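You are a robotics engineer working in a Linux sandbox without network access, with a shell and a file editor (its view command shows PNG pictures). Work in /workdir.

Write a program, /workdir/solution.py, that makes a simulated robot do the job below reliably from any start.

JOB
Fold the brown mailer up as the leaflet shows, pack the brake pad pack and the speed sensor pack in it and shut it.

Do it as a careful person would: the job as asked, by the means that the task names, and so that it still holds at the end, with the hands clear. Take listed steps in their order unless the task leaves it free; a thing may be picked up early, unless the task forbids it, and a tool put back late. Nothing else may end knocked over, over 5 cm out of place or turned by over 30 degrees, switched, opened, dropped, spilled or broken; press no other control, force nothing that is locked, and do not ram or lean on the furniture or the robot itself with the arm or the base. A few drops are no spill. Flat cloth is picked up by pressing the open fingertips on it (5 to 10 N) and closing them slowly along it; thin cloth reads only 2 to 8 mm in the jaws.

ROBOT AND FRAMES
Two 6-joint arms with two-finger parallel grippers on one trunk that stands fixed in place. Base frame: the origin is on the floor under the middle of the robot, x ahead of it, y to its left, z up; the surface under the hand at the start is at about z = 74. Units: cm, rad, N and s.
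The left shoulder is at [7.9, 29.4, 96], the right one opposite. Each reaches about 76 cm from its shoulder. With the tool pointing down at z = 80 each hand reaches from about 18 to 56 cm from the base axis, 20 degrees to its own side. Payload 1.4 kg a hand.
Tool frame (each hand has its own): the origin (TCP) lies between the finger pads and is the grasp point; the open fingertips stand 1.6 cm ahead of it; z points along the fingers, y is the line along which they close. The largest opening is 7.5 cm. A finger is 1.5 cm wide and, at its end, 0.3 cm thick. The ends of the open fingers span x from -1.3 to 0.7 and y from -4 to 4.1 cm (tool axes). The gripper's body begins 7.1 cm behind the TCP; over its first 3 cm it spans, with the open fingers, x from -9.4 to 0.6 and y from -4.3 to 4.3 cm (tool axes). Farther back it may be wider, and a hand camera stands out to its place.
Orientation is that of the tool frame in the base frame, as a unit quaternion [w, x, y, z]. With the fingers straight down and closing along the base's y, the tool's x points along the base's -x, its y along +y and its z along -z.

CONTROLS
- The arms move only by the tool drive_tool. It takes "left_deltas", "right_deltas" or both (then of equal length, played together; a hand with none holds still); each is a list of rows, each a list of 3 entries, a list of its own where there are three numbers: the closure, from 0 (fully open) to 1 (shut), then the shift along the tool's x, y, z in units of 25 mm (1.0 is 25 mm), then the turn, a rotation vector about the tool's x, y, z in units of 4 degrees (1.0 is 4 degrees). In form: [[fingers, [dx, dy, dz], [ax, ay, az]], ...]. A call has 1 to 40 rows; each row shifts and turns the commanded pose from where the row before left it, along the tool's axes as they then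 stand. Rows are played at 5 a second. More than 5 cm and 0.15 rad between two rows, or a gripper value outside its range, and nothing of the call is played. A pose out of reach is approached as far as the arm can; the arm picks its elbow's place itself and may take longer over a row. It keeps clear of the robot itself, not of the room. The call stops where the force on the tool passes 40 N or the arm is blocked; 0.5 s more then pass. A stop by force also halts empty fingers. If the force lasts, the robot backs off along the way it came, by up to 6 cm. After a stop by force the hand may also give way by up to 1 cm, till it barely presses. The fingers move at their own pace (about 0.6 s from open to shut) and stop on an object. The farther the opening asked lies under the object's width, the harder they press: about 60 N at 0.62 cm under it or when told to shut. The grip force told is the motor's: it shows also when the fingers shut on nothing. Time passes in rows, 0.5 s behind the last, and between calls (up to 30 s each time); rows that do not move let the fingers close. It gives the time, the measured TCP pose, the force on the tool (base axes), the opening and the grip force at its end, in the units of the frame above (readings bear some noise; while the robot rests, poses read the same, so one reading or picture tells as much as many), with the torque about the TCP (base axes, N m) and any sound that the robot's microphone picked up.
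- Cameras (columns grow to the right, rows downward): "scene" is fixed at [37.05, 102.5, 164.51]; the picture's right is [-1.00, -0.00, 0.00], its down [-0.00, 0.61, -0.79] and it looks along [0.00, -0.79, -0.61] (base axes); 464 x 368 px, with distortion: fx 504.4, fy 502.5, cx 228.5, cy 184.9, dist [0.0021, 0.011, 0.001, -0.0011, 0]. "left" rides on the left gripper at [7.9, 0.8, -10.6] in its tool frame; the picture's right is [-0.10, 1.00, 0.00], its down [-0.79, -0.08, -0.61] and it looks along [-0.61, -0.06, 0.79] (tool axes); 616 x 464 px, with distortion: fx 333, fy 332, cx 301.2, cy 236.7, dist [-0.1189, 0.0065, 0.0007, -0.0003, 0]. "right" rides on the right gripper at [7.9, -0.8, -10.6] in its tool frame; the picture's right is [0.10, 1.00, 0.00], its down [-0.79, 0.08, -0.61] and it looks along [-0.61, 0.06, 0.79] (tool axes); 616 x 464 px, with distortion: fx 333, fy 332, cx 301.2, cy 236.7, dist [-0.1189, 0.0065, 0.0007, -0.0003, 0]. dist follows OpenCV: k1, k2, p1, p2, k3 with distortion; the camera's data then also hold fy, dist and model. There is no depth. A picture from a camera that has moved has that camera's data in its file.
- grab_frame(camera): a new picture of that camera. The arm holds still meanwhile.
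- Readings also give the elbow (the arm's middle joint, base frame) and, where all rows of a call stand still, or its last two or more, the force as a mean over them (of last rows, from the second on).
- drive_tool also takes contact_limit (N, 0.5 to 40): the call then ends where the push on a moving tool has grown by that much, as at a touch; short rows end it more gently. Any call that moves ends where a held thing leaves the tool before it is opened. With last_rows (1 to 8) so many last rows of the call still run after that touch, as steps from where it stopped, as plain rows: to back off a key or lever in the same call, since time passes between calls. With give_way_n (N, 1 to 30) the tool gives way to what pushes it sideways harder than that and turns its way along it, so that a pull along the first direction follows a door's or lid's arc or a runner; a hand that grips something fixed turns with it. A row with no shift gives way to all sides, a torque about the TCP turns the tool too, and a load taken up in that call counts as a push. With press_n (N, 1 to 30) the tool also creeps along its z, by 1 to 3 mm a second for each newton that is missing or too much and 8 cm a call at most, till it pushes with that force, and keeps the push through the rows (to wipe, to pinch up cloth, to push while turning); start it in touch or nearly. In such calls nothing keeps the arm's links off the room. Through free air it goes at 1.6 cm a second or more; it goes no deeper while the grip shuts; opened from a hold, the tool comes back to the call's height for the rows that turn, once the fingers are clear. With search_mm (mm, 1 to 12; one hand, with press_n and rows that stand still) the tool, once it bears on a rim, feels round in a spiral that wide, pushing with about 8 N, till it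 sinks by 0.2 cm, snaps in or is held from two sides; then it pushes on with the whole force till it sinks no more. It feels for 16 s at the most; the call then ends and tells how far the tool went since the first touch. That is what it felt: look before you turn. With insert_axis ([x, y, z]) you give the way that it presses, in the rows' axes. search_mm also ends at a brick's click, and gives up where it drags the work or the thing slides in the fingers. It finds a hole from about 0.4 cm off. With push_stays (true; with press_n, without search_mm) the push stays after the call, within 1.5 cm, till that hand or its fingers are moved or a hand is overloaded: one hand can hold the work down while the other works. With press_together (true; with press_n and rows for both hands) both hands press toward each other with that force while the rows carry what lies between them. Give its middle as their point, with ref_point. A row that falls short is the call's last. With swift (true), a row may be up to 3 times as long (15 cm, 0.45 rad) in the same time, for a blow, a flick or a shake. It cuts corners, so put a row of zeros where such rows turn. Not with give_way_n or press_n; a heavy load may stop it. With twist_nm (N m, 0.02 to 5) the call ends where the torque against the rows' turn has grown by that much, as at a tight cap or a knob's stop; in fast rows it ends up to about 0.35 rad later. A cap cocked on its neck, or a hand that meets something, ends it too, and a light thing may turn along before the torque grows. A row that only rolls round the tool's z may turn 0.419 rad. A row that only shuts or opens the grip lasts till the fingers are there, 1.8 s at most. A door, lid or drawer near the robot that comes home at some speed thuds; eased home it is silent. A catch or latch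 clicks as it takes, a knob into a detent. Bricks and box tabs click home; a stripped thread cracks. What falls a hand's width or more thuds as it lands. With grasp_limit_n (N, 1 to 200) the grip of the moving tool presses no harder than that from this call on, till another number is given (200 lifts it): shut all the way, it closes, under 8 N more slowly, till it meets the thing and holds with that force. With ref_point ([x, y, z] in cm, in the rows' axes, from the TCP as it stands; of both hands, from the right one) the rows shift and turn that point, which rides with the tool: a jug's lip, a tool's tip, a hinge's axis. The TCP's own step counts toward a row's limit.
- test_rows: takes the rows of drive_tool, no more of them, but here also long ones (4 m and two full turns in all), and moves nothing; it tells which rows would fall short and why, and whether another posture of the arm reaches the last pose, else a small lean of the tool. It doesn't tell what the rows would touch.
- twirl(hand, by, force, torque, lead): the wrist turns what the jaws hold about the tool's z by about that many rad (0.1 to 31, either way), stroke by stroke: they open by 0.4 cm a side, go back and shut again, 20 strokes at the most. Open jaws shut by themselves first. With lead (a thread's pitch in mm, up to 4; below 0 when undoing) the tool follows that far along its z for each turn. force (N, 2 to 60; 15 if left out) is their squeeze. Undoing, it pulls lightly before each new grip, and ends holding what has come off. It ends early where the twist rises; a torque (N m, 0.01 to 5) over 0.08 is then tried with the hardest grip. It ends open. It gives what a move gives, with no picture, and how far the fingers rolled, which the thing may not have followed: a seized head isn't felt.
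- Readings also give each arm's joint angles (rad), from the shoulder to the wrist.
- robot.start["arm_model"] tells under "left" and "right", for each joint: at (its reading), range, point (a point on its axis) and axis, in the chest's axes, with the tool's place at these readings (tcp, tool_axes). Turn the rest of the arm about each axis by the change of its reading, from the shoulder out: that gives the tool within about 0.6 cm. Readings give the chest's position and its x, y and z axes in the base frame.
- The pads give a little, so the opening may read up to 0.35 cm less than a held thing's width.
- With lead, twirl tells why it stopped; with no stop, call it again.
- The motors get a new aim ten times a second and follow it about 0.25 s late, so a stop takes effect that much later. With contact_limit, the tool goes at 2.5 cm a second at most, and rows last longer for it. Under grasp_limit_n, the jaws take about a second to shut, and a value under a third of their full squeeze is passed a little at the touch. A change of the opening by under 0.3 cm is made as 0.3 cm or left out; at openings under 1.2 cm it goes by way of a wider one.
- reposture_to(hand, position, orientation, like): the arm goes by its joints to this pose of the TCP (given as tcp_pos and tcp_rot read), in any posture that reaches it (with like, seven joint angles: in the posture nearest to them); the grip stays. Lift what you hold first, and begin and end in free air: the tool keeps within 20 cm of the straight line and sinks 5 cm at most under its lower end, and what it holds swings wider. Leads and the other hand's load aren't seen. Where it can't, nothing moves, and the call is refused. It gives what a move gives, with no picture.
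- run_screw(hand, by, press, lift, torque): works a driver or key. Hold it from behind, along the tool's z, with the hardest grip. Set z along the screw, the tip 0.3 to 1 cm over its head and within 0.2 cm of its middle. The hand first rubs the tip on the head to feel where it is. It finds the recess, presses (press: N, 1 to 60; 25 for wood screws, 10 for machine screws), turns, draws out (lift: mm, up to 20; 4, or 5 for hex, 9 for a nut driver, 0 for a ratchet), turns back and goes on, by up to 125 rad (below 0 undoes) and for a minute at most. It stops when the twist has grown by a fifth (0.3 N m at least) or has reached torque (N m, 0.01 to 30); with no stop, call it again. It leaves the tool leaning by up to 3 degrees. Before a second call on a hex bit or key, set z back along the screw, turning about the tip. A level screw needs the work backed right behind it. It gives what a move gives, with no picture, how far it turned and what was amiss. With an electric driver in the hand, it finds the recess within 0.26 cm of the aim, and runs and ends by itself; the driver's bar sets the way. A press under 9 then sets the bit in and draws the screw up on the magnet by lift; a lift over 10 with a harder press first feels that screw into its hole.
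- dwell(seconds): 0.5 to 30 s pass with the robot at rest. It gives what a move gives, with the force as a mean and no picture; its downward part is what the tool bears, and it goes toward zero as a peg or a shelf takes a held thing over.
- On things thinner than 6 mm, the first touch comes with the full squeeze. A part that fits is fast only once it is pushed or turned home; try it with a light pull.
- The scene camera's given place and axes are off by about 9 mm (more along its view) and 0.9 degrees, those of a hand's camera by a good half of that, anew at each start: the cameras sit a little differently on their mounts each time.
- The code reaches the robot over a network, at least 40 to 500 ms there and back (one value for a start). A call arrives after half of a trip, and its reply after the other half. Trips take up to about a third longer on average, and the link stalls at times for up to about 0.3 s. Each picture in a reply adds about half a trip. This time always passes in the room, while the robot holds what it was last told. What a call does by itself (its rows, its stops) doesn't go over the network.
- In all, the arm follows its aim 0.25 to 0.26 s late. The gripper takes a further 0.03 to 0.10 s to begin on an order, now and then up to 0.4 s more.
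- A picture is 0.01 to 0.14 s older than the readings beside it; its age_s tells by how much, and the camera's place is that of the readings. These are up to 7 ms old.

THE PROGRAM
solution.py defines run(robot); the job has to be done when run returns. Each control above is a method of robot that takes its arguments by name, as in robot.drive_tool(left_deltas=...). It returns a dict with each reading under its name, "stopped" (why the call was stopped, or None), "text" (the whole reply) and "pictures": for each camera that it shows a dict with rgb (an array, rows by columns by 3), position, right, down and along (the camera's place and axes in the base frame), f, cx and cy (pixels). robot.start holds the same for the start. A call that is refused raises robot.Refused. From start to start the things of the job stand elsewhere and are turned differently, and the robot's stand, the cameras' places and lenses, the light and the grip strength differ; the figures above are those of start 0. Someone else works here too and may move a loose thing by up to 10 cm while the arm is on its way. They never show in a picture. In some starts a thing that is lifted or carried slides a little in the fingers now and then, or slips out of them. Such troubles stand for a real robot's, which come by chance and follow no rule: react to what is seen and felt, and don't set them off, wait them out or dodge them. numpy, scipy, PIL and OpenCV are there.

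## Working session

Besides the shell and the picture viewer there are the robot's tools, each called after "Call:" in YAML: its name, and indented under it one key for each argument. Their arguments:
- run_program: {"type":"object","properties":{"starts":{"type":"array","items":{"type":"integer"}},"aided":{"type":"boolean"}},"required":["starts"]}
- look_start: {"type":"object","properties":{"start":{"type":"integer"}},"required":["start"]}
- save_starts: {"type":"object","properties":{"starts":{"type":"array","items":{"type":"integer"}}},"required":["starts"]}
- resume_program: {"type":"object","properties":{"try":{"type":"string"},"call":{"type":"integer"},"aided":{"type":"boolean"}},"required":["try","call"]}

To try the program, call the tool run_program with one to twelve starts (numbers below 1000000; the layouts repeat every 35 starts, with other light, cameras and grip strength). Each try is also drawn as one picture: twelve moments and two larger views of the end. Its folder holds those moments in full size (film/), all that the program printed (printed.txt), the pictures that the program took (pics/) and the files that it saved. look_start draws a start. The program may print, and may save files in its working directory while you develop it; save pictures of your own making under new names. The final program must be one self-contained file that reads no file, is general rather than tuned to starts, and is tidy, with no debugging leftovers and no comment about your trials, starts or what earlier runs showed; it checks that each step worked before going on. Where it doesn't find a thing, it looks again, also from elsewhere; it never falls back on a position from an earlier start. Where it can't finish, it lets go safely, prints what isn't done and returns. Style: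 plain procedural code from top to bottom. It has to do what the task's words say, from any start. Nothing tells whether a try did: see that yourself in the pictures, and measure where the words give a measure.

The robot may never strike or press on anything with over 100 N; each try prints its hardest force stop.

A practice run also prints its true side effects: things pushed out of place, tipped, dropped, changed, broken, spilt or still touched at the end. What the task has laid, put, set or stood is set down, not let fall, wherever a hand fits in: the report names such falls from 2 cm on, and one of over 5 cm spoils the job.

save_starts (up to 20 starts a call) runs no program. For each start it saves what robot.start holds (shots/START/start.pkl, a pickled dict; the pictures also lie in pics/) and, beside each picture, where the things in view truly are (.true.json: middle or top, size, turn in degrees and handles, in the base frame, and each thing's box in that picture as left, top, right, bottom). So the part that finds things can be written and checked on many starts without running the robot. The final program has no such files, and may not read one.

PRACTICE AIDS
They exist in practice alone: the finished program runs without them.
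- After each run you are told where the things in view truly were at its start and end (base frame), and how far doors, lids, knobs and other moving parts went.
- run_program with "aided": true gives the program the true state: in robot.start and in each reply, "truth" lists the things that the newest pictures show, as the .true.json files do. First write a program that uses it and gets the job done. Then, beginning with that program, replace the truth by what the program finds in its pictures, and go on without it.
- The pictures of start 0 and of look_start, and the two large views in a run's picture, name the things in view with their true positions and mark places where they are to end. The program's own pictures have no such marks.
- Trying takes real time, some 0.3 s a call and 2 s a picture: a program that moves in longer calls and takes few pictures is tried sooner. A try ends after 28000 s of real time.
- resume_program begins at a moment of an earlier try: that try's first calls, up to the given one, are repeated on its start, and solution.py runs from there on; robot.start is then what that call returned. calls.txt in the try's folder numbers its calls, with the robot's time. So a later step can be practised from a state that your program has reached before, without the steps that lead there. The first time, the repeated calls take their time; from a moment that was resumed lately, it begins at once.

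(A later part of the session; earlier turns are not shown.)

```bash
        tip = pose_of(hand)[0]
        sight = sight_pack(name, developed(view), tip[2] - 0.55, 0.5)
        slid = to_mailer(sight["at"]) - to_mailer(tip) + [0, 0, 0.55] if sight["miss"] < 0.5 else np.zeros(3)
        dev_note("slid", slid, sight)
        put = [dict(s, tip=s["tip"] - np.clip(slid, [0, -3, -1], [0, 3, 0])) for s in put]
    go(plan, put[:1])
    if S[hand]["squeeze"] < 8:
        raise Hitch("the pack has slipped out")
    go(plan, put[1:3])
    S[hand]["load"] = 0.0
    go(plan, [dict(put[3], rows=3)] + put[4:])
    note_pack(name, [look(hand)])


def pull_pack(name):
    """A fingertip on a pack that no hand can take draws it nearer and turns it."""
    pack = S["packs"][name]
    hand = "left" if pack["at"][1] > 0 else "right"
    toward = np.array([36, 22 * SIDE[hand], TABLE]) - pack["at"]
    toward, top = (toward * min(1, 11 / np.linalg.norm(toward))) @ box_frame(S["box"])[1], to_mailer(pack["at"]) + [0, 0, pack["size"][2]]
    end = turn("z", pose_in_mailer(pack)[2])[:, 0]
    top, more = top + 1.5 * end * np.sign(end @ toward), dict(grip=(name,))
    way = [stop(top + 6 * UP), stop(top + UP, exact=0.3, **more), stop(top, step=0.3, **more), stop(top, force=-5 * UP, **more),
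           stop(top + toward, force=3 * unit(toward) - 5 * UP, step=0.8, **more), stop(top + toward, **more), stop(top + toward + 6 * UP)]
    plan = choose(way, pokes([1, 0], range(0, 360, 30), (0, 20, 35, 50), 0))
    del S["packs"][name]
    go(plan, way[1:] if travel(plan["hand"], in_room(plan, way)[0]) is None else [])


def in_the_way(places):
    """Whether packs at some places would be in the way of the mailer or the hands."""
    return np.min([np.linalg.norm(places[..., :2] - middle, axis=-1) for middle in S["needed"]], 0) < 31


def park(name):
    """Sets a pack aside, where it is out of the way and easy to take again."""
    find_pack(name)
    places, goals = GRID[::3, ::3].reshape(-1, 3), []
    reach = places[:, :2] - np.c_[6 + 0 * places[:, 0], 30 * np.sign(places[:, 1])]
    cost = np.linalg.norm(places - S["packs"][name]["at"], axis=1) / 4 + np.abs(np.linalg.norm(reach, axis=1) - 36)
    fine = (S["inside"][cell(places)] > 7) & (S["apart"][cell(places)] > 7) & ~in_the_way(places + 0) & (cost < 45) & (places[:, 0] > 8)
    for other, pack in S["packs"].items():
        fine &= (other == name) | (np.linalg.norm(places - pack["at"], axis=1) > 13)
    for shift in ((2.5, 0, 0), (-2.5, 0, 0), (0, 2.5, 0), (0, -2.5, 0)):
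        fine &= ~in_the_way(places + shift)
    for k in [k for k in np.argsort(cost) if fine[k]][:60:2]:
        goals.append(np.r_[to_mailer(places[k])[:2], np.degrees(np.arctan2(reach[k, 1], reach[k, 0])) - S["box"][2], 0.0])
    carry = plan_carry(name, goals, 2.8)
    if carry:
        carry_pack(name, *carry, 2.8)
    else:
        pull_pack(name)
    find_pack(name)


def in_box(name):
    return name in S["packs"] and (np.abs(to_mailer(S["packs"][name]["at"])) < [7, 3.2, 2.6]).all()


def put_in(name, side):
    """Lays a pack in one half of the box."""
    find_pack(name)
    if not in_box(name):
        carry = plan_carry(name, [np.array([3.0 * side, 0.3, 90, 0.3])], 9.5)
        if not carry:
            return park(name)
        carry_pack(name, *carry, 9.5)
        find_pack(name)
E
cat > src/j_place.py <<'E'


# ---------------------------------------------------------------- where the mailer is folded

def corners_of(box, folds):
    R, t = placed(box, folds)
    return np.concatenate([np.c_[panel["corners"], 0 * panel["limits"]] @ R[k].T + t[k] for k, panel in enumerate(PANELS.values())])


def cleared(box):
    """A pose of the mailer, shifted as far as it takes to keep it off other things."""
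    for _ in range(12):
        corners = corners_of(box, S["folds"])
        gaps = gap_to_things(corners)
        if gaps.min() > 1.5:
            break
        box = box + np.r_[unit(box[:2] - corners[gaps.argmin(), :2]), 0]
    return box


def change_to(goal):
    return np.r_[goal[:2] - S["box"][:2], wrap(goal[2] - S["box"][2])]


def near_to(goal, slack):
    return np.linalg.norm(change_to(goal) * [1, 1, 0.35]) < slack


def passage(change, count, pivot=(0, 0, 0)):
    """The mailer's poses on its way through a change of place and heading, turning about a point of its own."""
    def swing(heading):
        return np.r_[(turn("z", heading) @ pivot)[:2], 0]

    start = S["box"]
    first, last = start + swing(start[2]), start + change + swing(start[2] + change[2])
    poses = [first + (last - first) * t for t in np.linspace(0, 1, count)]
    return [start] + [cleared(pose - swing(pose[2])) for pose in poses[1:]]


def walls_can_rise(box):
    """Whether the hands have room to raise the first walls of the blank at a pose."""
    kept = S["box"], S["packs"]
    S["box"], S["packs"] = box, {}
    plans = plan_walls()
    S["box"], S["packs"] = kept
    return bool(plans) and min(plan["score"] for plan in plans) > 0.55


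MIDDLE = np.array([0, 6.0, 0])


def choose_places():
    """Picks the pose for the blank's first folds and the place for all the rest, and notes the room that these need."""
    places = GRID[(GRID[..., 0] > 37) & (GRID[..., 0] < 52) & (np.abs(GRID[..., 1]) < 25)][:, :2]
    inside, apart = S["inside"][cell(places)], S["apart"][cell(places)]
    cost = np.abs(places[:, 0] - 42) / 2 + np.abs(places[:, 1]) / 6 + np.maximum(12 - inside, 0) + np.maximum(17 - apart, 0) / 2
    S["home"], trials = np.r_[places[cost.argmin()], -90], []
    for (x, y), room in zip(places, inside):
        for side in (1, -1) if x % 2 == y % 2 == 0 else ():
            box = np.array([x, y, 90 + 58 * side + 1.15 * y])
            crowded = max(2.5 - gap_to_things(corners_of(box, FLAT)).min(), 0) + max(15 - room, 0)
            effort = np.abs(change_to(box) * [0.05, 0.05, 0.02]).sum() + np.linalg.norm(box[:2] - S["home"][:2]) / 5
            trials.append((crowded + effort + max(-side * y, 0) / 3, *box))
    for _, *box in sorted(trials)[:40:2]:
        if walls_can_rise(np.array(box)):
            middles = [pose[:2] + (turn("z", pose[2]) @ MIDDLE)[:2] for pose in passage(change_to(np.array(box)), 9, MIDDLE)]
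            S["needed"] = middles[2:] + [S["home"][:2] + [0, y] for y in (-3, 3)]
            return np.array(box)
    raise Hitch("could not find room to fold the mailer")


SPOTS = np.array([(x * side, y, 0) for x, y in ((18, 0), (12, 0), (11, 8), (11, -8), (5, -8), (4, 3), (9, 17), (4, 24), (3, 14)) for side in (1, -1)], float)


def plan_drag(poses):
    """Where two fingertips press on the blank to take it through some poses; or None."""
    places = np.array([origin + SPOTS @ B.T for origin, B in map(box_frame, poses)])
    borne, options = S["inside"][cell(places)].min(0) > 2.5, []
    across = places[..., 1].mean(0) - places[:, borne, 1].mean()
    for hand in HANDS:
        options.append(holds([(*spot, abs(SIDE[hand] * y - 13) / 40) for spot, y in zip(SPOTS[borne], across[borne]) if SIDE[hand] * y > 4]))
    way = [stop([0, 0, 0.3], force=-7 * UP, box=pose, touch=ALL) for pose in poses]
    plan = all(options) and best_plan(way, options[0], way, options[1], hands=["left"])
    return plan if plan and plan["score"] > 0.2 else None


def drag_blank(goal):
    """Two fingertips press on the blank and slide it toward a pose, as far as they can in one stroke."""
    change = change_to(goal)
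    shares = [(shift, min(turning, 75 / max(abs(change[2]), 1))) for shift in (1, 0.6, 0.3, 0) for turning in (1, 0.6, 0.3, 0.15, 0)]
    for shift, turning in sorted(shares, key=lambda s: np.abs(change * [1 - s[0], 1 - s[0], 0.3 - 0.3 * s[1]]).sum())[:-1]:
        poses = passage(change * [shift, shift, turning], 6, MIDDLE)
        plan = plan_drag(poses)
        if plan:
            break
    else:
        raise Hitch("the hands cannot both reach the blank")
    dev_plan(plan)
    plans, aims = (plan, plan["other"]), {}
    for plan in plans:
        approach(plan, stop([0, 0, 5]))
    for plan in plans:
        go(plan, [stop([0, 0, 1.2]), stop([0, 0, 0.3], step=0.3), stop([0, 0, 0.3], force=-7 * UP)])
    rows = int(np.abs(change * [shift, shift, 0.3 * turning]).sum() / 5) + 2
    for plan in plans:
        way = in_room(plan, [stop([0, 0, 0.3], box=pose, rows=rows) for pose in poses])
        for before, after in zip(way[:-1], way[1:]):
            step = after["tip"] - before["tip"]
            after["force"] = np.r_[4.2 * step / (np.linalg.norm(step) + 0.2) - 7 * UP, 0, 0, 0]
        aims[plan["hand"]] = against_friction(plan["hand"], route_through(plan["hand"], way[1:]))
    play(aims)
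    S["box"] = poses[-1]
    for hand in HANDS:
        let_go(hand)
E
cat > src/k_fold.py <<'E'


# ---------------------------------------------------------------- the front and the back wall

LIMIT = 118.0
FRONT_GRIP = [0, -7.8, MID]


def front_lift_way():
    """One pad presses against the front wall's edge and takes it up, about the back crease."""
    inward, gape = np.array([0, 1.0, 0]), 3.2
    edge, across = np.array([0, -11.37, 0]), inward * np.cos(0.2) + UP * np.sin(0.2)
    pad, more = edge + gape / 2 * across, dict(opening=gape, grip=ALL, under=("back", "base"))
    way = [stop(pad - 0.9 * inward + 3 * UP, **more), stop(pad - 0.6 * inward + 0.7 * UP, exact=0.12, **more),
           stop(pad - 0.6 * inward, step=0.3, **more), stop(pad - 0.6 * inward, force=-6 * UP, pause=0.2, **more),
           stop(pad, force=6 * inward - 4 * UP, step=0.2, pause=0.5, **more), stop(pad, force=12 * inward - 3 * UP, pause=0.5, **more)]
    for angle, push, lift in ((4, 12, 0.5), (8, 12, 1), (13, 12, 1.6), (20, 12, 2), (30, 12, 2), (41, 12, 2), (52, 12, 2),
                              (40, 6, 1), (28, 0, 0)):
        folds = {"base": angle, "back": angle, "front": 4.3 * lift}
        force = turn("x", -angle) @ [0, push, lift]
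        way.append(stop(on_panel("front", edge, dict(FLAT, **folds)) + pad - edge, force=force, step=0.4 + angle / 80, folds=folds, **more))
        if push == 12:
            way[-1].update(pause=0.2, near=2.0)
    way.append(stop(way[-1]["tip"] - 2 * inward + UP, folds=folds, **more))
    return way, straddles(across, range(-30, 31, 10))


def on_front(base, back, front, down=0.0, ahead=0.0):
    """The stop of a hand that grips the front wall."""
    return riding("front", FRONT_GRIP, {"base": base, "back": back, "front": front}, force=turn("x", -base) @ [0, 0, ahead] - down * UP,
                  grip=ALL, under=("back", "base"), step=1.2)


def walls_way(raised):
    """The raised front wall is gripped, swung over the back crease and back, and then folded over its own."""
    R, folds = turn("x", -35), {"base": raised, "back": raised}
    middle = on_panel("front", [0, -9.6, MID], dict(FLAT, **folds))
    more = dict(opening=5.0, under=("back", "base"), folds=folds)
    reach = [stop(middle - 4 * R[:, 1], R, **more), stop(middle + 1.8 * R[:, 1], R, exact=0.15, grip=ALL, **more)]
    reach.append(dict(reach[-1], opening=0.0, rows=4, exact=0, pause=0.2))
    held = [on_front(a, a, f, ahead=3) for a, f in ((20, 15), (40, 5), (60, 0))] + [on_front(78, 78, 0, down=10, ahead=3)]
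    swing = [on_front(a, a, 0, down=12, ahead=3) for a in (92, 106, LIMIT)]
    swing += [on_front(100, 100, 0, 8), on_front(82, 82, 0, 4), on_front(66, 66, 0, 2), on_front(45, 66, 5), on_front(22, 66, 20),
              on_front(0, 66, 45, 4)] + [on_front(0, 66, a, 6) for a in (70, 95, LIMIT)]
    swing[2]["pause"] = swing[-1]["pause"] = 1.5
    return reach + held, swing + [on_front(0, 66, 92, 4), on_front(0, 66, 68)]


def plan_walls():
    """The plans for the swing, with the hand that holds the back wall down, and for the first lift; or None."""
    (lift, straddling), (held, swing) = front_lift_way(), walls_way(18)
    plan = best_plan(held + swing, shifted(grips([0, 1], range(-40, 41, 10)), [(x, 0, 0, abs(x) / 30) for x in (-3, 0, 3)]),
                     holding_way(held), holds([(x, 8.2, 0, abs(abs(x) - 3) / 30) for x in (-5, -3, 3, 5)]))
    first = plan and best_plan(lift, shifted(straddling, [(plan["other"]["shift"][0], 0, 0, 0)]), holding_way(lift),
                               [(plan["other"]["axes"], 0, plan["other"]["shift"])], hands=[plan["hand"]])
    return first and (plan, first)


def raise_walls():
    plans = plan_walls()
    if not plans:
        raise Hitch("the hands find no room for this")
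    plan, first = plans
    dev_plan(plan)
    hand, lift = plan["hand"], front_lift_way()[0]
    press(plan["other"], 20)
    for _ in range(4):
        approach(first, lift[0])
        if not move(hand, in_room(first, lift[1:])):
            let_go(hand, 3.3)
        S["folds"].update(base=18, back=18)
        travel(hand, in_room(plan, walls_way(18)[0])[0])
        if observe({("base", "back"): range(0, 31, 3)}, 0.5) and S["folds"]["base"] > 9:
            break
    else:
        raise Hitch("the front wall's edge does not come up")
    held, swing = walls_way(S["folds"]["base"])
    go(plan, held)
    S["folds"].update(held[-1]["folds"])
    let_go(OTHER[hand])
    withdraw([OTHER[hand]])
    S["folds"].update(swing[-1]["folds"])
    go(plan, swing)
    let_go(hand, 4)


def over_front(front, height, **more):
    return riding("front", [0, FRONT_GRIP[1] - height, MID], {"front": front}, grip=("front",), **more)


def gripping_front(height=0.0):
    front = S["folds"]["front"]
    return [over_front(front, height + 6, opening=4), over_front(front, height, opening=4, exact=0.15), over_front(front, height, rows=4, pause=0.2)]


def carry_box(goal):
    """Takes the front wall and slides the mailer toward a pose, as far as one grip allows."""
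    release()
    front, options = S["folds"]["front"], shifted(grips([0, 1], range(-40, 41, 10)), [(x, 0, 0, abs(x) / 30) for x in (-4, 0, 4)])
    for share in (1, 0.7, 0.5, 0.3):
        poses = passage(share * change_to(goal), 7)
        way = [over_front(front, 0.3, box=pose) for pose in poses[1:]] + [over_front(front, 0, box=poses[-1], exact=0.15)]
        way += [over_front(front, 0, box=poses[-1], opening=4, pause=0.2), over_front(front, 6, box=poses[-1], opening=4)]
        plan = best_plan(gripping_front() + way, options)
        if plan and plan["score"] > 0.3:
            break
    plan = plan or choose(gripping_front() + way, options)
    dev_plan(plan)
    follow(plan, gripping_front())
    S["box"] = poses[-1]
    go(plan, way)


def pushing(name, spot, angle, force=0.0, **more):
    """The stop of a closed fingertip on a panel's outer face."""
    s = riding(name, np.r_[spot, -0.35], {name: angle})
    return stop(s["tip"], force=force * s["R"][:, 2], folds={name: angle}, touch=(name,), **dict(dict(step=1.2), **more))


def overbend_front(side):
    """A fingertip presses the front wall far over, so that it springs back upright."""
    now, spot, out = S["folds"]["front"], [5.0 * side, -10.2], np.array([0, -1.0, 0])
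    first, lead = pushing("front", spot, now)["tip"], {"front": max(now, 70)}
    way = [stop(first + 5 * out + 3 * UP, folds=lead), stop(first + 1.2 * out, folds=lead, touch=("front",))]
    way += [pushing("front", spot, a, f, step=0.8) for a, f in ((78, 3), (95, 5), (110, 6), (125, 6), (138, 7))]
    way.append(pushing("front", spot, 150, 13, pause=2))
    way += [pushing("front", spot, a) for a in (135, 115, 98, 84)]
    way.append(stop(way[-1]["tip"] + 5 * out + 2 * UP, folds={"front": 85}))
    spots = [(side * x, y, 0, abs(x - 12) / 30) for x in (8, 12, 14, 17) for y in (0, 3.5)]
    under = [dict(s, under=["base"] + [panel + mark for panel in ("outer", "top", "inner") for mark in "+-"]) for s in way]
    plan = choose([dict(s, sway=0.0) for s in way], pokes(-out, range(-60, 61, 20), (25, 35, 45, 55), 40), holding_way(under), holds(spots))
    press(plan["other"], 22)
    follow(plan, way)
    S["folds"]["front"] = 85
    let_go(plan["other"]["hand"])


# ---------------------------------------------------------------- the ears and the side walls

UPRIGHT = 88.0


def hold_stop(front=UPRIGHT, down=12.0, **more):
    return over_front(front, 0, force=-down * UP, **more)


def release():
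    """The hand that holds the front wall lets it spring back gently and goes away."""
    hold = S.pop("hold", None)
    if hold:
        rest = hold["rest"]
        go(hold, [hold_stop(rest + 2, 0), over_front(rest + 2, 0, opening=4, pause=0.2), over_front(rest, 6, opening=4)])
        S["folds"]["front"] = rest
    withdraw()


def while_held(way, options, side):
    """Plans a way for one hand while the other holds the front wall upright, and has it take that hold."""
    hold, holding = S.get("hold"), [dict(hold_stop(), folds=s.get("folds", {})) for s in way]
    plan = hold and best_plan(way, options, holding, [(hold["axes"], 0, hold["shift"])], hands=[OTHER[hold["hand"]]])
    if plan and plan["score"] > 0.15:
        dev_plan(plan)
        return plan
    release()
    rest = S["folds"]["front"]
    choices = shifted(grips([0, 1], range(-40, 41, 10), -25 * side), [(-side * x, 0, 0, (6 - x) / 20) for x in (6, 3)])
    plan = choose(way, options, holding + gripping_front(), choices)
    follow(plan["other"], gripping_front() + [hold_stop(rest), hold_stop()])
    S["hold"] = dict(plan["other"], rest=rest)
    S["folds"]["front"] = UPRIGHT
    return plan


def fold_ear(name):
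    """A fingertip pushes an ear round into the box, so far that it springs back square."""
    side, end = (1 if "+" in name else -1), (1 if "back" in name else -1)
    now = S["folds"][name]

    def at(angle, force=0.0, **more):
        s = pushing(name, [12.4 * side, (7.8 if end > 0 else 8.6) * end], angle, force * (0.3 + angle / 230))
        return dict(s, R=turn("z", -side * end * 0.3 * (angle - 90)), **more)

    behind, away = at(now - 34, folds={}, touch=()), np.array([side, 0.4 * end, 0.7])
    way = [dict(behind, tip=behind["tip"] + d * away) for d in (6, 3, 0)] + [at(a, 2.2 + 0.4 * end) for a in np.linspace(now + 10, 160 + 4 * end, 7)]
    way[3]["grip"] = way[4]["grip"] = (name,)
    way[-1]["pause"] = 2.0
    way += [at(125), at(100), at(78, folds={name: 90})]
    way.append(dict(way[-1], tip=way[-1]["tip"] + [5 * side, 0, 4]))
    follow(while_held(way, pokes([-side, 0], range(-60, 61, 20), (15, 25, 35, 45, 55), 40), side), way)
    S["folds"][name] = 90


def flap_stop(side, x, z, tilt, opening, angles, push=(0, 0), **more):
    """A stop, by its outer fingertip, of a hand that leans out over a side flap and closes across it."""
    R, names = turn("y", tilt * side), [name + MARK[side] for name in ("outer", "top", "inner")]
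    folds = dict(zip(names, angles))
    for ear in ("front ear" + MARK[side], "back ear" + MARK[side]):
        folds[ear] = max(S["folds"][ear], angles[0])
        names += [ear] * (angles[0] > 80)
    return stop([x * side, 0, z] - R[:, 0] * side * opening / 2, R, opening, [push[0] * side, 0, push[1]], folds=folds, grip=names, **more)


def raise_side(side):
    """The box is lifted for a finger to get under a side flap, which it then swings up."""
    def wedge(x, z, angle, force=0.0, **more):
        a = np.radians(angle)
        return flap_stop(side, x, z, 52, 0, (angle, 0, 0), push=(-force * np.sin(a), force * np.cos(a)), **more)

    under = [wedge(26, 4, 0), wedge(23, 1.2, 0), wedge(18.8, 1.2, 0, exact=0.3)]
    swing = [wedge(*at, step=1) for at in ((17, 3.2, 35, 2), (14.5, 4, 52, 3), (12, 4.4, 66, 4))]
    swing += [wedge(10.2, 4.6, 83, 5, step=1, pause=2), wedge(12, 4.4, 66), wedge(15, 4, 52), wedge(23, 5, 50)]
    plan = while_held(under + swing, straddles([1, 0, 0], range(-40, 41, 10)), side)
    follow(plan, under[:2])
    go(S["hold"], [hold_stop(down=0), hold_stop(down=0, box=np.r_[S["box"], 4.5])])
    go(plan, under[2:])
    go(S["hold"], [hold_stop(down=0, exact=0.15), hold_stop()])
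    go(plan, swing)
    S["folds"]["outer" + MARK[side]] = 45


def on_ear(side, back, out=0.0, down=0.0, **more):
    name = "back ear" + MARK[side]
    return riding(name, [side * (11.3 + out), 8.7 + out, MID], {"back": back}, force=[0, 0, -down, 0, -0.035 * side * down, 0],
                  grip=(name,), sway=0.03, **more)


def on_wall(side, out=0.0, down=0.0, **more):
    names = [name + MARK[side] for name in ("outer", "top", "inner", "front ear", "back ear")]
    return stop([8.98 * side, -0.5 * out, 3 + out], force=[0, 0, -down, 0, -0.02 * side * down, 0], grip=names, sway=0.03, **more)


def locked(side):
    return S["folds"]["top" + MARK[side]] + S["folds"]["inner" + MARK[side]] > 165 and S["folds"]["outer" + MARK[side]] > 83


def roll_side(side):
    """One finger pushes the outer wall upright while the other takes the inner wall over its top and down."""
    release()
    flap, back = [name + MARK[side] for name in ("outer", "top", "inner")], S["folds"]["back"]
    rest = S["folds"][flap[0]]
    lead = [flap_stop(side, x, z, 58, w, angles, push=(-f, 0), step=1) for x, z, w, angles, f in (
        (23, 5, 0, (rest, 0, 0), 0), (16, 3.5, 0, (max(rest, 48), 0, 0), 0), (13, 3.5, 0, (55, 0, 0), 0.5), (13, 3.5, 7.2, (82, 10, 5), 1))]
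    roll = [flap_stop(side, x, z, tilt, w, angles, push=(-f, -d), step=0.8, exact=0.3, mend=2.0) for x, z, tilt, w, angles, f, d in (
        (11.3, 3.3, 58, 7, (90, 20, 12), 1, 0), (9.7, 3.0, 57, 6.5, (90, 35, 20), 1.5, 0.5), (9.6, 3.0, 45, 5.8, (90, 60, 20), 2, 1),
        (9.6, 3.0, 32, 5.1, (90, 85, 20), 2.5, 1), (9.55, 2.8, 16, 4.3, (90, 95, 35), 2.5, 1), (9.5, 2.3, 2, 3.3, (90, 95, 55), 2.5, 1))]
    pinch, seat = [[flap_stop(side, 9.5, z, 0, w, (90, 90, 90), push=(-2, -down), step=0.3, pause=0.4) for z, w, down in part] for part in (
        ((2.4, 2.5, 0), (2.7, 1.9, -2), (3.0, 1.4, -3), (3.0, 1.05, -1)), ((2.4, 1.05, 4), (2.0, 0.9, 8), (1.8, 0.9, 12)))]
    way = [dict(s, folds=dict(s["folds"], back=max(back, 86)), sway=0.02) for s in lead + roll + seat]
    options = straddles([1, 0, 0], range(-40, 41, 10))
    if locked(-side):
        reach = [on_wall(-side, 6, opening=4), on_wall(-side, opening=4, exact=0.15), on_wall(-side, rows=4, pause=0.2)]
        held = [on_wall(-side, down=14)] * 2
        plan = choose(way, options, held[1:] * len(way) + reach, options)
    else:
        reach = [on_ear(-side, back, 5, opening=3.5), on_ear(-side, back, opening=3.5, exact=0.15), on_ear(-side, back, rows=4, pause=0.2)]
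        held = [on_ear(-side, back, down=6), on_ear(-side, 76, down=14), on_ear(-side, 87, down=14)]
        plan = choose(way, options, held[-1:] * len(way) + reach,
                      shifted(grips([0, -1], [side * p for p in range(25, 61, 5)], side * 45), [(0, 0, 0, 0)]))
    follow(plan["other"], reach + held[:-1])
    S["folds"].update(held[-2].get("folds", {}))
    follow(plan, lead)
    S["folds"].update(lead[-1]["folds"])
    observe({name: () for name in flap}, 0.5)
    go(plan["other"], held[-1:])
    go(plan, roll)
    S["clicks"] = 0
    go(plan, pinch)
    for s in seat:
        if not S["clicks"]:
            go(plan, [s])
    let_go(plan["hand"], 3.5)
    let_go(plan["other"]["hand"], 3.5)
    S["folds"].update(zip(flap, (90, 83, 97) if S["clicks"] else (55, 50, 40)), back=87)
E
cat > src/l_lid.py <<'E'


# ---------------------------------------------------------------- the lid

PALM = 8.7
PINCHED = 118


def while_steadied(side, way, options):
    """One hand takes the front wall on one side, slides the box home and holds it down, while the other goes a way."""
    home, holder, reach = S["home"], "right" if side > 0 else "left", gripping_front(1)
    held = over_front(S["folds"]["front"], 1, force=-12 * UP, box=home)
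    choices = shifted(grips([0, 1], range(-60, 61, 10), 25 * side), [(side * x, 0, 0, 0) for x in (2, 4, 6)])
    plan = choose([dict(s, box=home) for s in way], options, [held] * len(way) + reach, choices, hands=[OTHER[holder]])
    follow(plan["other"], reach)
    S["box"] = home.copy()
    go(plan["other"], [dict(held, force=held["force"] / 6, exact=0.3), held])
    follow(plan, way)
    let_go(holder, 3.5)


def at_wing(side, angle, opening, lid=0.0, push=0.0, out=0.0, **more):
    """The stop of a hand that has one fingertip on a wing's outer face and the other behind the lid."""
    name = "wing" + MARK[side]
    x, _, z = on_panel(name, [11.6 * side, 0, 0], dict(FLAT, **{name: angle}))
    folds = {name: np.clip(angle, S["folds"][name] * (angle < 90), 172), "lid": S["folds"]["lid"] + lid}
    force = push * np.array([-side * np.sin(np.radians(angle)), -np.cos(np.radians(angle)), 0])
    return riding("lid", [x + side * out, 17.0, z - opening / 2], folds, opening=opening, force=force, grip=(name, "lid"), sway=0.03, **more)


def fold_wing(side):
    """A wing is swept round, pinched flat on the lid and let go again."""
    name = "wing" + MARK[side]
    now = S["folds"][name]
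    behind = [dict(at_wing(side, now - 30, 3.0, out=out, exact=0.3 * (out == 0)), grip=()) for out in (6, 0)]
    sweep = [at_wing(side, *at, step=1) for at in ((20, 3, 9, 1.3), (50, 4, 11, 2.3), (80, 5.2, 5, 3), (105, 5.2, 0, 3), (130, 4.2, 0, 2.5)) if at[0] > now]
    sweep[-1]["exact"] = 0.3
    pinch = [at_wing(side, 148, 2.2, step=0.6), at_wing(side, 172, 0.7, step=0.6), dict(at_wing(side, 172, 0.7), opening=0.0, pause=0.6)]
    leave = [at_wing(side, a, w, step=1) for a, w in ((140, 3.6), (110, 5.2), (85, 5.2))] + [at_wing(side, 85, 5.2, out=5)]
    leave = [dict(s, folds={name: max(s["folds"][name], 96)}) for s in leave]
    options = shifted(grips([-side, 0], [side * p for p in range(10, 71, 10)], 35 * side), [(0, 0, 0, 0)])
    while_steadied(-side, behind + sweep + pinch + leave, options)
    S["folds"][name] = 95


def crease_tuck():
    """The tuck is gripped and bent forward as far as the wrist goes."""
    def at(tuck, out=0.0, **more):
        return riding("tuck", [0, 23.9 + out, MID], {"tuck": tuck}, force=[0, (tuck - now) / 50, 0], grip=("tuck", "lid"), sway=0.03, **more)

    now = S["folds"]["tuck"]
    way = [at(now, 6, opening=4), at(now, opening=4, exact=0.2), at(now, rows=4, pause=0.2)] + [at(a) for a in np.linspace(now, 78, 5)[1:]]
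    way += [dict(s, force=np.zeros(6)) for s in (at(42), at(42, opening=4, pause=0.2), at(42, 6, opening=4))]
    while_steadied(1 if S["home"][1] > 0 else -1, way, shifted(grips([0, -1], range(-60, 61, 10)), [(x, 0, 0, abs(x) / 30) for x in (-4, 0, 4)]))
    S["folds"]["tuck"] = 38


def palm_tuck():
    """The open hand comes down over the lid, and its palm presses the tuck's edge down."""
    def at(tuck, lean, force=0.0, up=0.0, **more):
        folds, R = {"tuck": tuck, "lid": 0.0}, turn("x", lean)
        edge = on_panel("tuck", [0, 27.5, 0], dict(S["folds"], **folds))
        return stop(edge + R @ [0, 1.7, up - PALM], R, JAW, -force * R[:, 2], 0.8, folds=folds, clasp=("tuck", "lid"), sway=0.03, **more)

    now = S["folds"]["tuck"]
    way = [at(now, 32, up=PALM + 1), at(now, 20, up=4.5), at(now, 12, up=1, exact=0.3)]
    way += [at(*a) for a in ((60, 14, 2), (80, 24, 3.8), (100, 29, 4.2)) if a[0] > now]
    way += [at(119, 29, 8, pause=1), at(95, 27, 2), at(68, 20, up=0.5), at(68, 32, up=PALM + 1)]
    follow(choose(way, shifted(straddles([0, 1, 0], [0]), [(x, 0, 0, abs(x) / 30) for x in range(-8, 9, 2)])), way)
    S["folds"]["tuck"] = 63


def over_lid(lid, tuck, a, c, push=(0, 0), lean=0.0, gape=7.0, **more):
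    """The stop of an open hand with one fingertip on the lid and one on the tuck, at distances from the crease between them.

    Where one of the distances is None, that finger stands off by the gape, and the hand leans as told.
    """
    folds, apart = dict(S["folds"], lid=lid, tuck=tuck), turn("x", lean) @ [0, gape, 0]
    far = on_panel("lid", [0, 22.43 - a, 0], folds) if a else on_panel("tuck", [0, 22.43 + c, 0], folds) + apart
    near = on_panel("tuck", [0, 22.43 + c, 0], folds) if c else far - apart
    span = far - near
    return stop((far + near) / 2, turn("x", np.degrees(np.arctan2(span[2], span[1]))), np.linalg.norm(span), [0, push[0], -push[1]],
                folds={"lid": lid, "tuck": max(tuck, 0)}, grip=("lid", "tuck"), sway=0.0, **dict(dict(step=0.8), **more))


def swing_lid():
    """The lid and the tuck are pinched to a V and swung down until the tuck is in the box."""
    lid, tuck = S["folds"]["lid"], S["folds"]["tuck"]
    above = dict(over_lid(lid, tuck - 15, None, 3.6, exact=0.3), folds={})
    way = [dict(above, tip=above["tip"] + 3 * UP, exact=0), above]
    way += [over_lid(lid + 3, b, None, 3.6, (0, f), gape=w) for b, f, w in ((88, 1.5, 6.5), (110, 4, 5.2))]
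    way += [over_lid(lid + 3, PINCHED, 2.4, 3.7, (0, 3), exact=0.3)]
    way += [over_lid(a, PINCHED, 2.7, 3.7, (0, 2.5), exact=0.3) for a in (20, 33, 46, 56, 64, 70) if a > lid + 8]
    way += [over_lid(74, 105, 2.7, 2.7, (0, 4), step=0.2), over_lid(78, 100, 2.7, None, (0, 5), 24, 5, step=0.25)]
    way += [over_lid(78, 100, 2.7, None, (0, 5), 15, 6.5), over_lid(72, 100, 2.7, None, lean=15, gape=6.5)]
    way.append(dict(way[-1], tip=way[-1]["tip"] + 7 * UP, step=1.5))
    follow(choose(way, shifted(straddles([0, 1, 0], range(-50, 51, 10)), [(x, 0, 0, abs(x) / 20) for x in (-2, 0, 2)])), way)
    S["folds"].update(lid=68, tuck=95)


def press_lid():
    """A closed hand presses the lid home."""
    def at(lid, force=0.0, up=0.0, **more):
        folds = {"lid": lid, "tuck": 100}
        return stop(on_panel("lid", [0, 20.6, -0.3], dict(S["folds"], **folds)) + up * UP, force=-force * UP, folds=folds,
                    touch=("lid", "tuck"), sway=0.0, **more)

    now = min(S["folds"]["lid"], 80)
    way = [at(now, up=4), at(now, up=0.7, exact=0.3), at(82, 3, step=0.5), at(89, 6, step=0.3), at(91, 14, pause=1.0), at(88, step=0.3),
           at(now, up=4, step=0.6)]
    follow(choose(way, pokes([0, 1], (-60, -30, 0, 30, 60), (0, 15, 30), 10)), way)
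    S["folds"].update(lid=90, tuck=90)
E
cat > src/m_job.py <<'E'


# ---------------------------------------------------------------- the job

def fold(name):
    return S["folds"][name]


def bend(what, name, least, step, most=130):
    """Works on one crease until it rests at some least angle."""
    achieve(what, lambda: fold(name) >= least, step, {name: range(0, most + 1, 5)})


def bring_home(slack):
    achieve("bring the box home", lambda: near_to(S["home"], slack), lambda: carry_box(S["home"]), tries=6)


def lay_out():
    survey()
    first = choose_places()
    dev_note("places", first, S["home"])
    withdraw()
    for name in PACKS:
        achieve("set the %s aside" % name, lambda: name in S["packs"] and not in_the_way(S["packs"][name]["at"]), lambda: park(name))
    achieve("turn the blank", lambda: near_to(first, 4) and walls_can_rise(S["box"]), lambda: drag_blank(first), tries=10)
    track(views_round(5))


def fold_front_and_back():
    achieve("raise the front and back walls", lambda: min(fold("front"), fold("back")) > 50, raise_walls,
            {"back": range(0, 96, 5), "front": range(0, 96, 5)})
    bring_home(2.5)
    bend("stand the front wall up", "front", 78, lambda: overbend_front(1))


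def fold_ears():
    bring_home(3.5)
    for name in ("back ear+", "front ear+", "back ear-", "front ear-"):
        bend("fold the " + name[:-1], name, 78, lambda: fold_ear(name))


def fold_sides():
    for side in (-1, 1):
        bend("raise a side wall", "outer" + MARK[side], 33, lambda: raise_side(side), 90)
    for side in (1, -1):
        bring_home(2.5)
        achieve("lock a side wall", lambda: locked(side), lambda: roll_side(side), {name + MARK[side]: range(0, 106, 7) for name in ("outer", "top", "inner")})


def pack_both():
    for name, side in ((BRAKE, -1), (SENSOR, 1)):
        achieve("pack the " + name, lambda: in_box(name), lambda: put_in(name, side), tries=6)
        S["packs"].pop(name)


def fold_lid():
    for side in (-1, 1):
        bend("fold a wing", "wing" + MARK[side], 86, lambda: fold_wing(side))
    bend("crease the tuck", "tuck", 25, crease_tuck)
    bend("fold the tuck", "tuck", 53, palm_tuck)


def shut_lid():
    bring_home(2.0)
    bend("bring the tuck into the box", "lid", 58, swing_lid, 95)
    bend("press the lid shut", "lid", 87, press_lid, 95)


STAGES = (lay_out, fold_front_and_back, fold_ears, fold_sides, pack_both, fold_lid, shut_lid)
E
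cat > src/x_dev.py <<'E'


import pickle, time, copy
np.set_printoptions(precision=1, suppress=True, linewidth=200)
NAMES={'front wall':'front','back wall':'back','lid':'lid','tuck flap':'tuck'}
for w,m in (('right','+'),('left','-')):
    NAMES.update({w+' front ear':'front ear'+m,w+' back ear':'back ear'+m,w+' lid wing':'wing'+m,w+' outer wall':'outer'+m,w+' wall top':'top'+m,w+' inner wall':'inner'+m})
DEV={'log':None,'adopt':False,'scene':False,'n':0}
def say(*a):
    line=' '.join(str(x) for x in ('t%.0f'%S['reply']['t'],)+a)
    if DEV['log']: DEV['log'].write(line+'\n'); DEV['log'].flush()
    else: print(line)
def dev_reply(reply):
    if reply['stopped'] or 'out of reach' in reply['text']:
        say('STOP',(reply['stopped'] or '')[:95],[l[-110:] for l in reply['text'].split('\n') if 'reach' in l])
    if reply.get('heard'): say('HEARD',reply['heard'])
def ang(R): return 'tilt%.0f az%.0f'%(np.degrees(np.arccos(np.clip(-R[2,2],-1,1))),np.degrees(np.arctan2(R[1,2],R[0,2])))
def dev_plan(p):
    o=p.get('other')
    if 'reply' in S: say('plan',p['hand'],'%.2f'%p['score'],p['shift'],ang(p['axes']),'| %s %s'%(o['shift'],ang(o['axes'])) if o and 'axes' in o else '')
def dev_travel(hand,n,m):
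    if m<0: say('travel',hand,n,'%.2f'%m)
def dev_note(*a): say(*a)
def dev_step(what): mark(what)
def read_truth(r):
    return {t['name'].replace('brown mailer ','').replace('brown mailer','base'):t for t in r.get('truth') or []}
def rep(h,tag=''):
    o,B=box_frame(S['box']); a=S[h]
    say(tag,h[0],'tip',to_mailer(pose_of(h)[0]),'F',B.T@S['reply'][h+'_wrist_force'],'op',a['opening'])
def dev_stop(h,goal):
    if S.get('verbose') and S.get('only',h)==h:
        rep(h,'%s'%to_mailer(goal['tip']))
        if S['verbose']>2 and (goal.get('touch') or goal.get('grip')): peek(cams=S.get('cam',(h,)))
class Counted:
    def __init__(s,robot,n=0): s.r=robot; s.last=robot.start; s.n=n; s.start=robot.start; s.Refused=robot.Refused
    def __getattr__(s,name):
        def call(**k):
            s.n+=1
            s.last=getattr(s.r,name)(**k)
            return s.last
        return call
def snapshot(): return copy.deepcopy({k:v for k,v in S.items() if k not in('robot','reply')})
def mark(tag):
    say('MARK',tag,'call',S['robot'].n)
    pickle.dump(snapshot(),open('state_%d.pkl'%S['robot'].n,'wb'))
def run_dir(run):
    import glob
    return glob.glob('/workdir/runs/%s'%(run if isinstance(run,str) else '%03d_*'%run))[0]
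def resume(robot,run,call):
    S.clear(); S.update(pickle.load(open(run_dir(run)+'/state_%d.pkl'%call,'rb')))
    S['robot']=Counted(robot,call); S['reply']=dict(robot.start); S['verbose']=0; S.pop('only',0); S.pop('cam',0); DEV['log']=open('log.txt','w')
    old={h:S[h]['q'].copy() for h in HANDS}; wait(0.5)
    if max(np.abs(old[h]-S[h]['q']).max() for h in HANDS)>.015: say('REPLAY DIFFERS',[(S[h]['q']-old[h])*1e3 for h in HANDS])
def begin(robot):
    set_up(Counted(robot)); DEV['log']=open('log.txt','w')
CENTRES={'base':(0,0),'lid':(0,16.94),'tuck':(0,24.97),'back':(0,8.55),'front':(0,-8.5)}
for s_,m in ((1,'+'),(-1,'-')): CENTRES.update({n+m:(s_*x,y) for n,(x,y) in {'wing':(10.31,17.04),'front ear':(11.47,-8.42),'back ear':(11.47,8.45),'outer':(12.22,0),'top':(15.46,0),'inner':(18.57,0)}.items()})
def true_state(T,folds,box):
    folds=dict(folds); known={NAMES[n]:t['now'] for n,t in T.items() if n in NAMES}; folds.update(known)
    pts={NAMES.get(n,n):np.array(t['centre']) for n,t in T.items() if n in NAMES or n=='base'}
    free=[n for n in folds if n not in known]; x0=np.array([folds[n] for n in free])
    if 'base' in T: box=np.r_[T['base']['centre'][:2],box[2]+wrap(T['base']['yaw']-box[2])]
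    def res(x):
        o,B=box_frame(x[:3]); pl=folded(dict(folds,**dict(zip(free,x[3:]))))
        return np.concatenate([o+B@(pl[n][0]@np.r_[CENTRES[n],MID]+pl[n][1])-p for n,p in pts.items()]+[(x[3:]-x0)*.002,(x[:3]-box)*.002])
    r=least_squares(res,np.r_[box,x0]); folds.update(zip(free,r.x[3:]))
    if abs(folds['base'])<.8: folds['base']=0.
    return r.x[:3],folds,np.abs(r.fun).max()
def short(n): return n.replace('front ear','fe').replace('back ear','be')
def show(folds): return ' '.join('%s=%.0f'%(short(n),a) for n,a in folds.items() if abs(a)>1.5)
def peek(tag='',cams=('scene',),quiet=False):
    T={}
    for c in cams: T.update(read_truth(S['robot'].grab_frame(camera=c)))
    box,folds,e=true_state(T,S['folds'],S['box'])
    if not quiet: say('  TRUE',tag,box,show({n+'?'*(n!='base' and n not in [NAMES.get(k) for k in T]):a for n,a in folds.items() if tag or abs(a-S.get('shown',FLAT)[n])>1.5}))
    if not quiet: S['shown']={n:a if tag or abs(a-S.get('shown',FLAT)[n])>1.5 else S.get('shown',FLAT)[n] for n,a in folds.items()}
    return box,folds
_view_of=view_of
def view_of(hand,picture):
    raw=dict(hand=hand,picture=dict(picture,rgb=cv2.imencode('.png',np.asarray(picture['rgb']))[1]),arms={h:{k:S[h][k] for k in('q','lag','opening')} for h in HANDS},truth=getattr(S['robot'],'last',{}).get('truth'),t=S['reply']['t'],call=S['robot'].n)
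    v=_view_of(hand,picture); v['raw']=raw; return v
def cook(raw):
    for h in HANDS: S[h].update(raw['arms'][h])
    v=_view_of(raw['hand'],dict(raw['picture'],rgb=cv2.imdecode(raw['picture']['rgb'],1))); v['raw']=raw; return v
def compare(T,worked=()):
    if not T: return ''
    box,folds,e=true_state(T,S['folds'],S['box']); known=[NAMES[n] for n in T if n in NAMES]+['base']; wk=[n for k in worked or () for n in np.atleast_1d(k)]
    d=S['box']-box; d[2]=wrap(d[2])
    return 'err%s %s'%(d,' '.join('%s=%.0f/%.0f'%(short(n),S['folds'][n],folds[n]) for n in known if abs(S['folds'][n]-folds[n])>3 or n in wk and len(wk)<5))
_track=track
def track(views,worked=None,stir=1.0):
    before=snapshot(); t0=time.process_time(); ok=_track(views,worked,stir); T={}
    for v in views: T.update(read_truth(v['raw']))
    if DEV['scene']: T.update(read_truth(S['robot'].grab_frame(camera='scene')))
    if DEV['log']:
        for k in ('inside','apart'): before.pop(k)
        pickle.dump(dict(S=before,raws=[v['raw'] for v in views],worked=worked,stir=stir,T=T),open('obs_%04d.pkl'%S['robot'].n,'wb'))
    say(' obs%d'%S['robot'].n,''.join(v['hand'][0] for v in views),'%.2f'%S['share'],'' if ok else 'LOST',S['box'],compare(T,worked) or ' '.join('%s=%.0f'%(short(n),S['folds'][n]) for k in worked or () for n in np.atleast_1d(k)),'cpu%.0f'%(time.process_time()-t0) if time.process_time()-t0>2 else '')
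    return ok
_note_pack=note_pack
def note_pack(name,views):
    ok=_note_pack(name,views); T={}
    for v in views: T.update(read_truth(v['raw']))
    p=S['packs'].get(name)
    say(' pack',name[:5],(p['at'],round(p['yaw']),p['size'][2],round(p['miss'],2)) if ok else 'LOST',(T[name]['centre'],T[name]['yaw']) if name in T else '')
    return ok
def stages(first,last=99):
    try:
        for st in STAGES[first:last+1]:
            st(); say('DONE',st.__name__,show(S['folds'])); mark(st.__name__)
    except Hitch as e:
        say('GAVE UP',e); print('GAVE UP',e); hands_off()
    withdraw()
E
sed -i 's/S\["site"\]/S["home"]/g' src/*.py; grep -n "site" src/*.py
```

```text
(no output)
```

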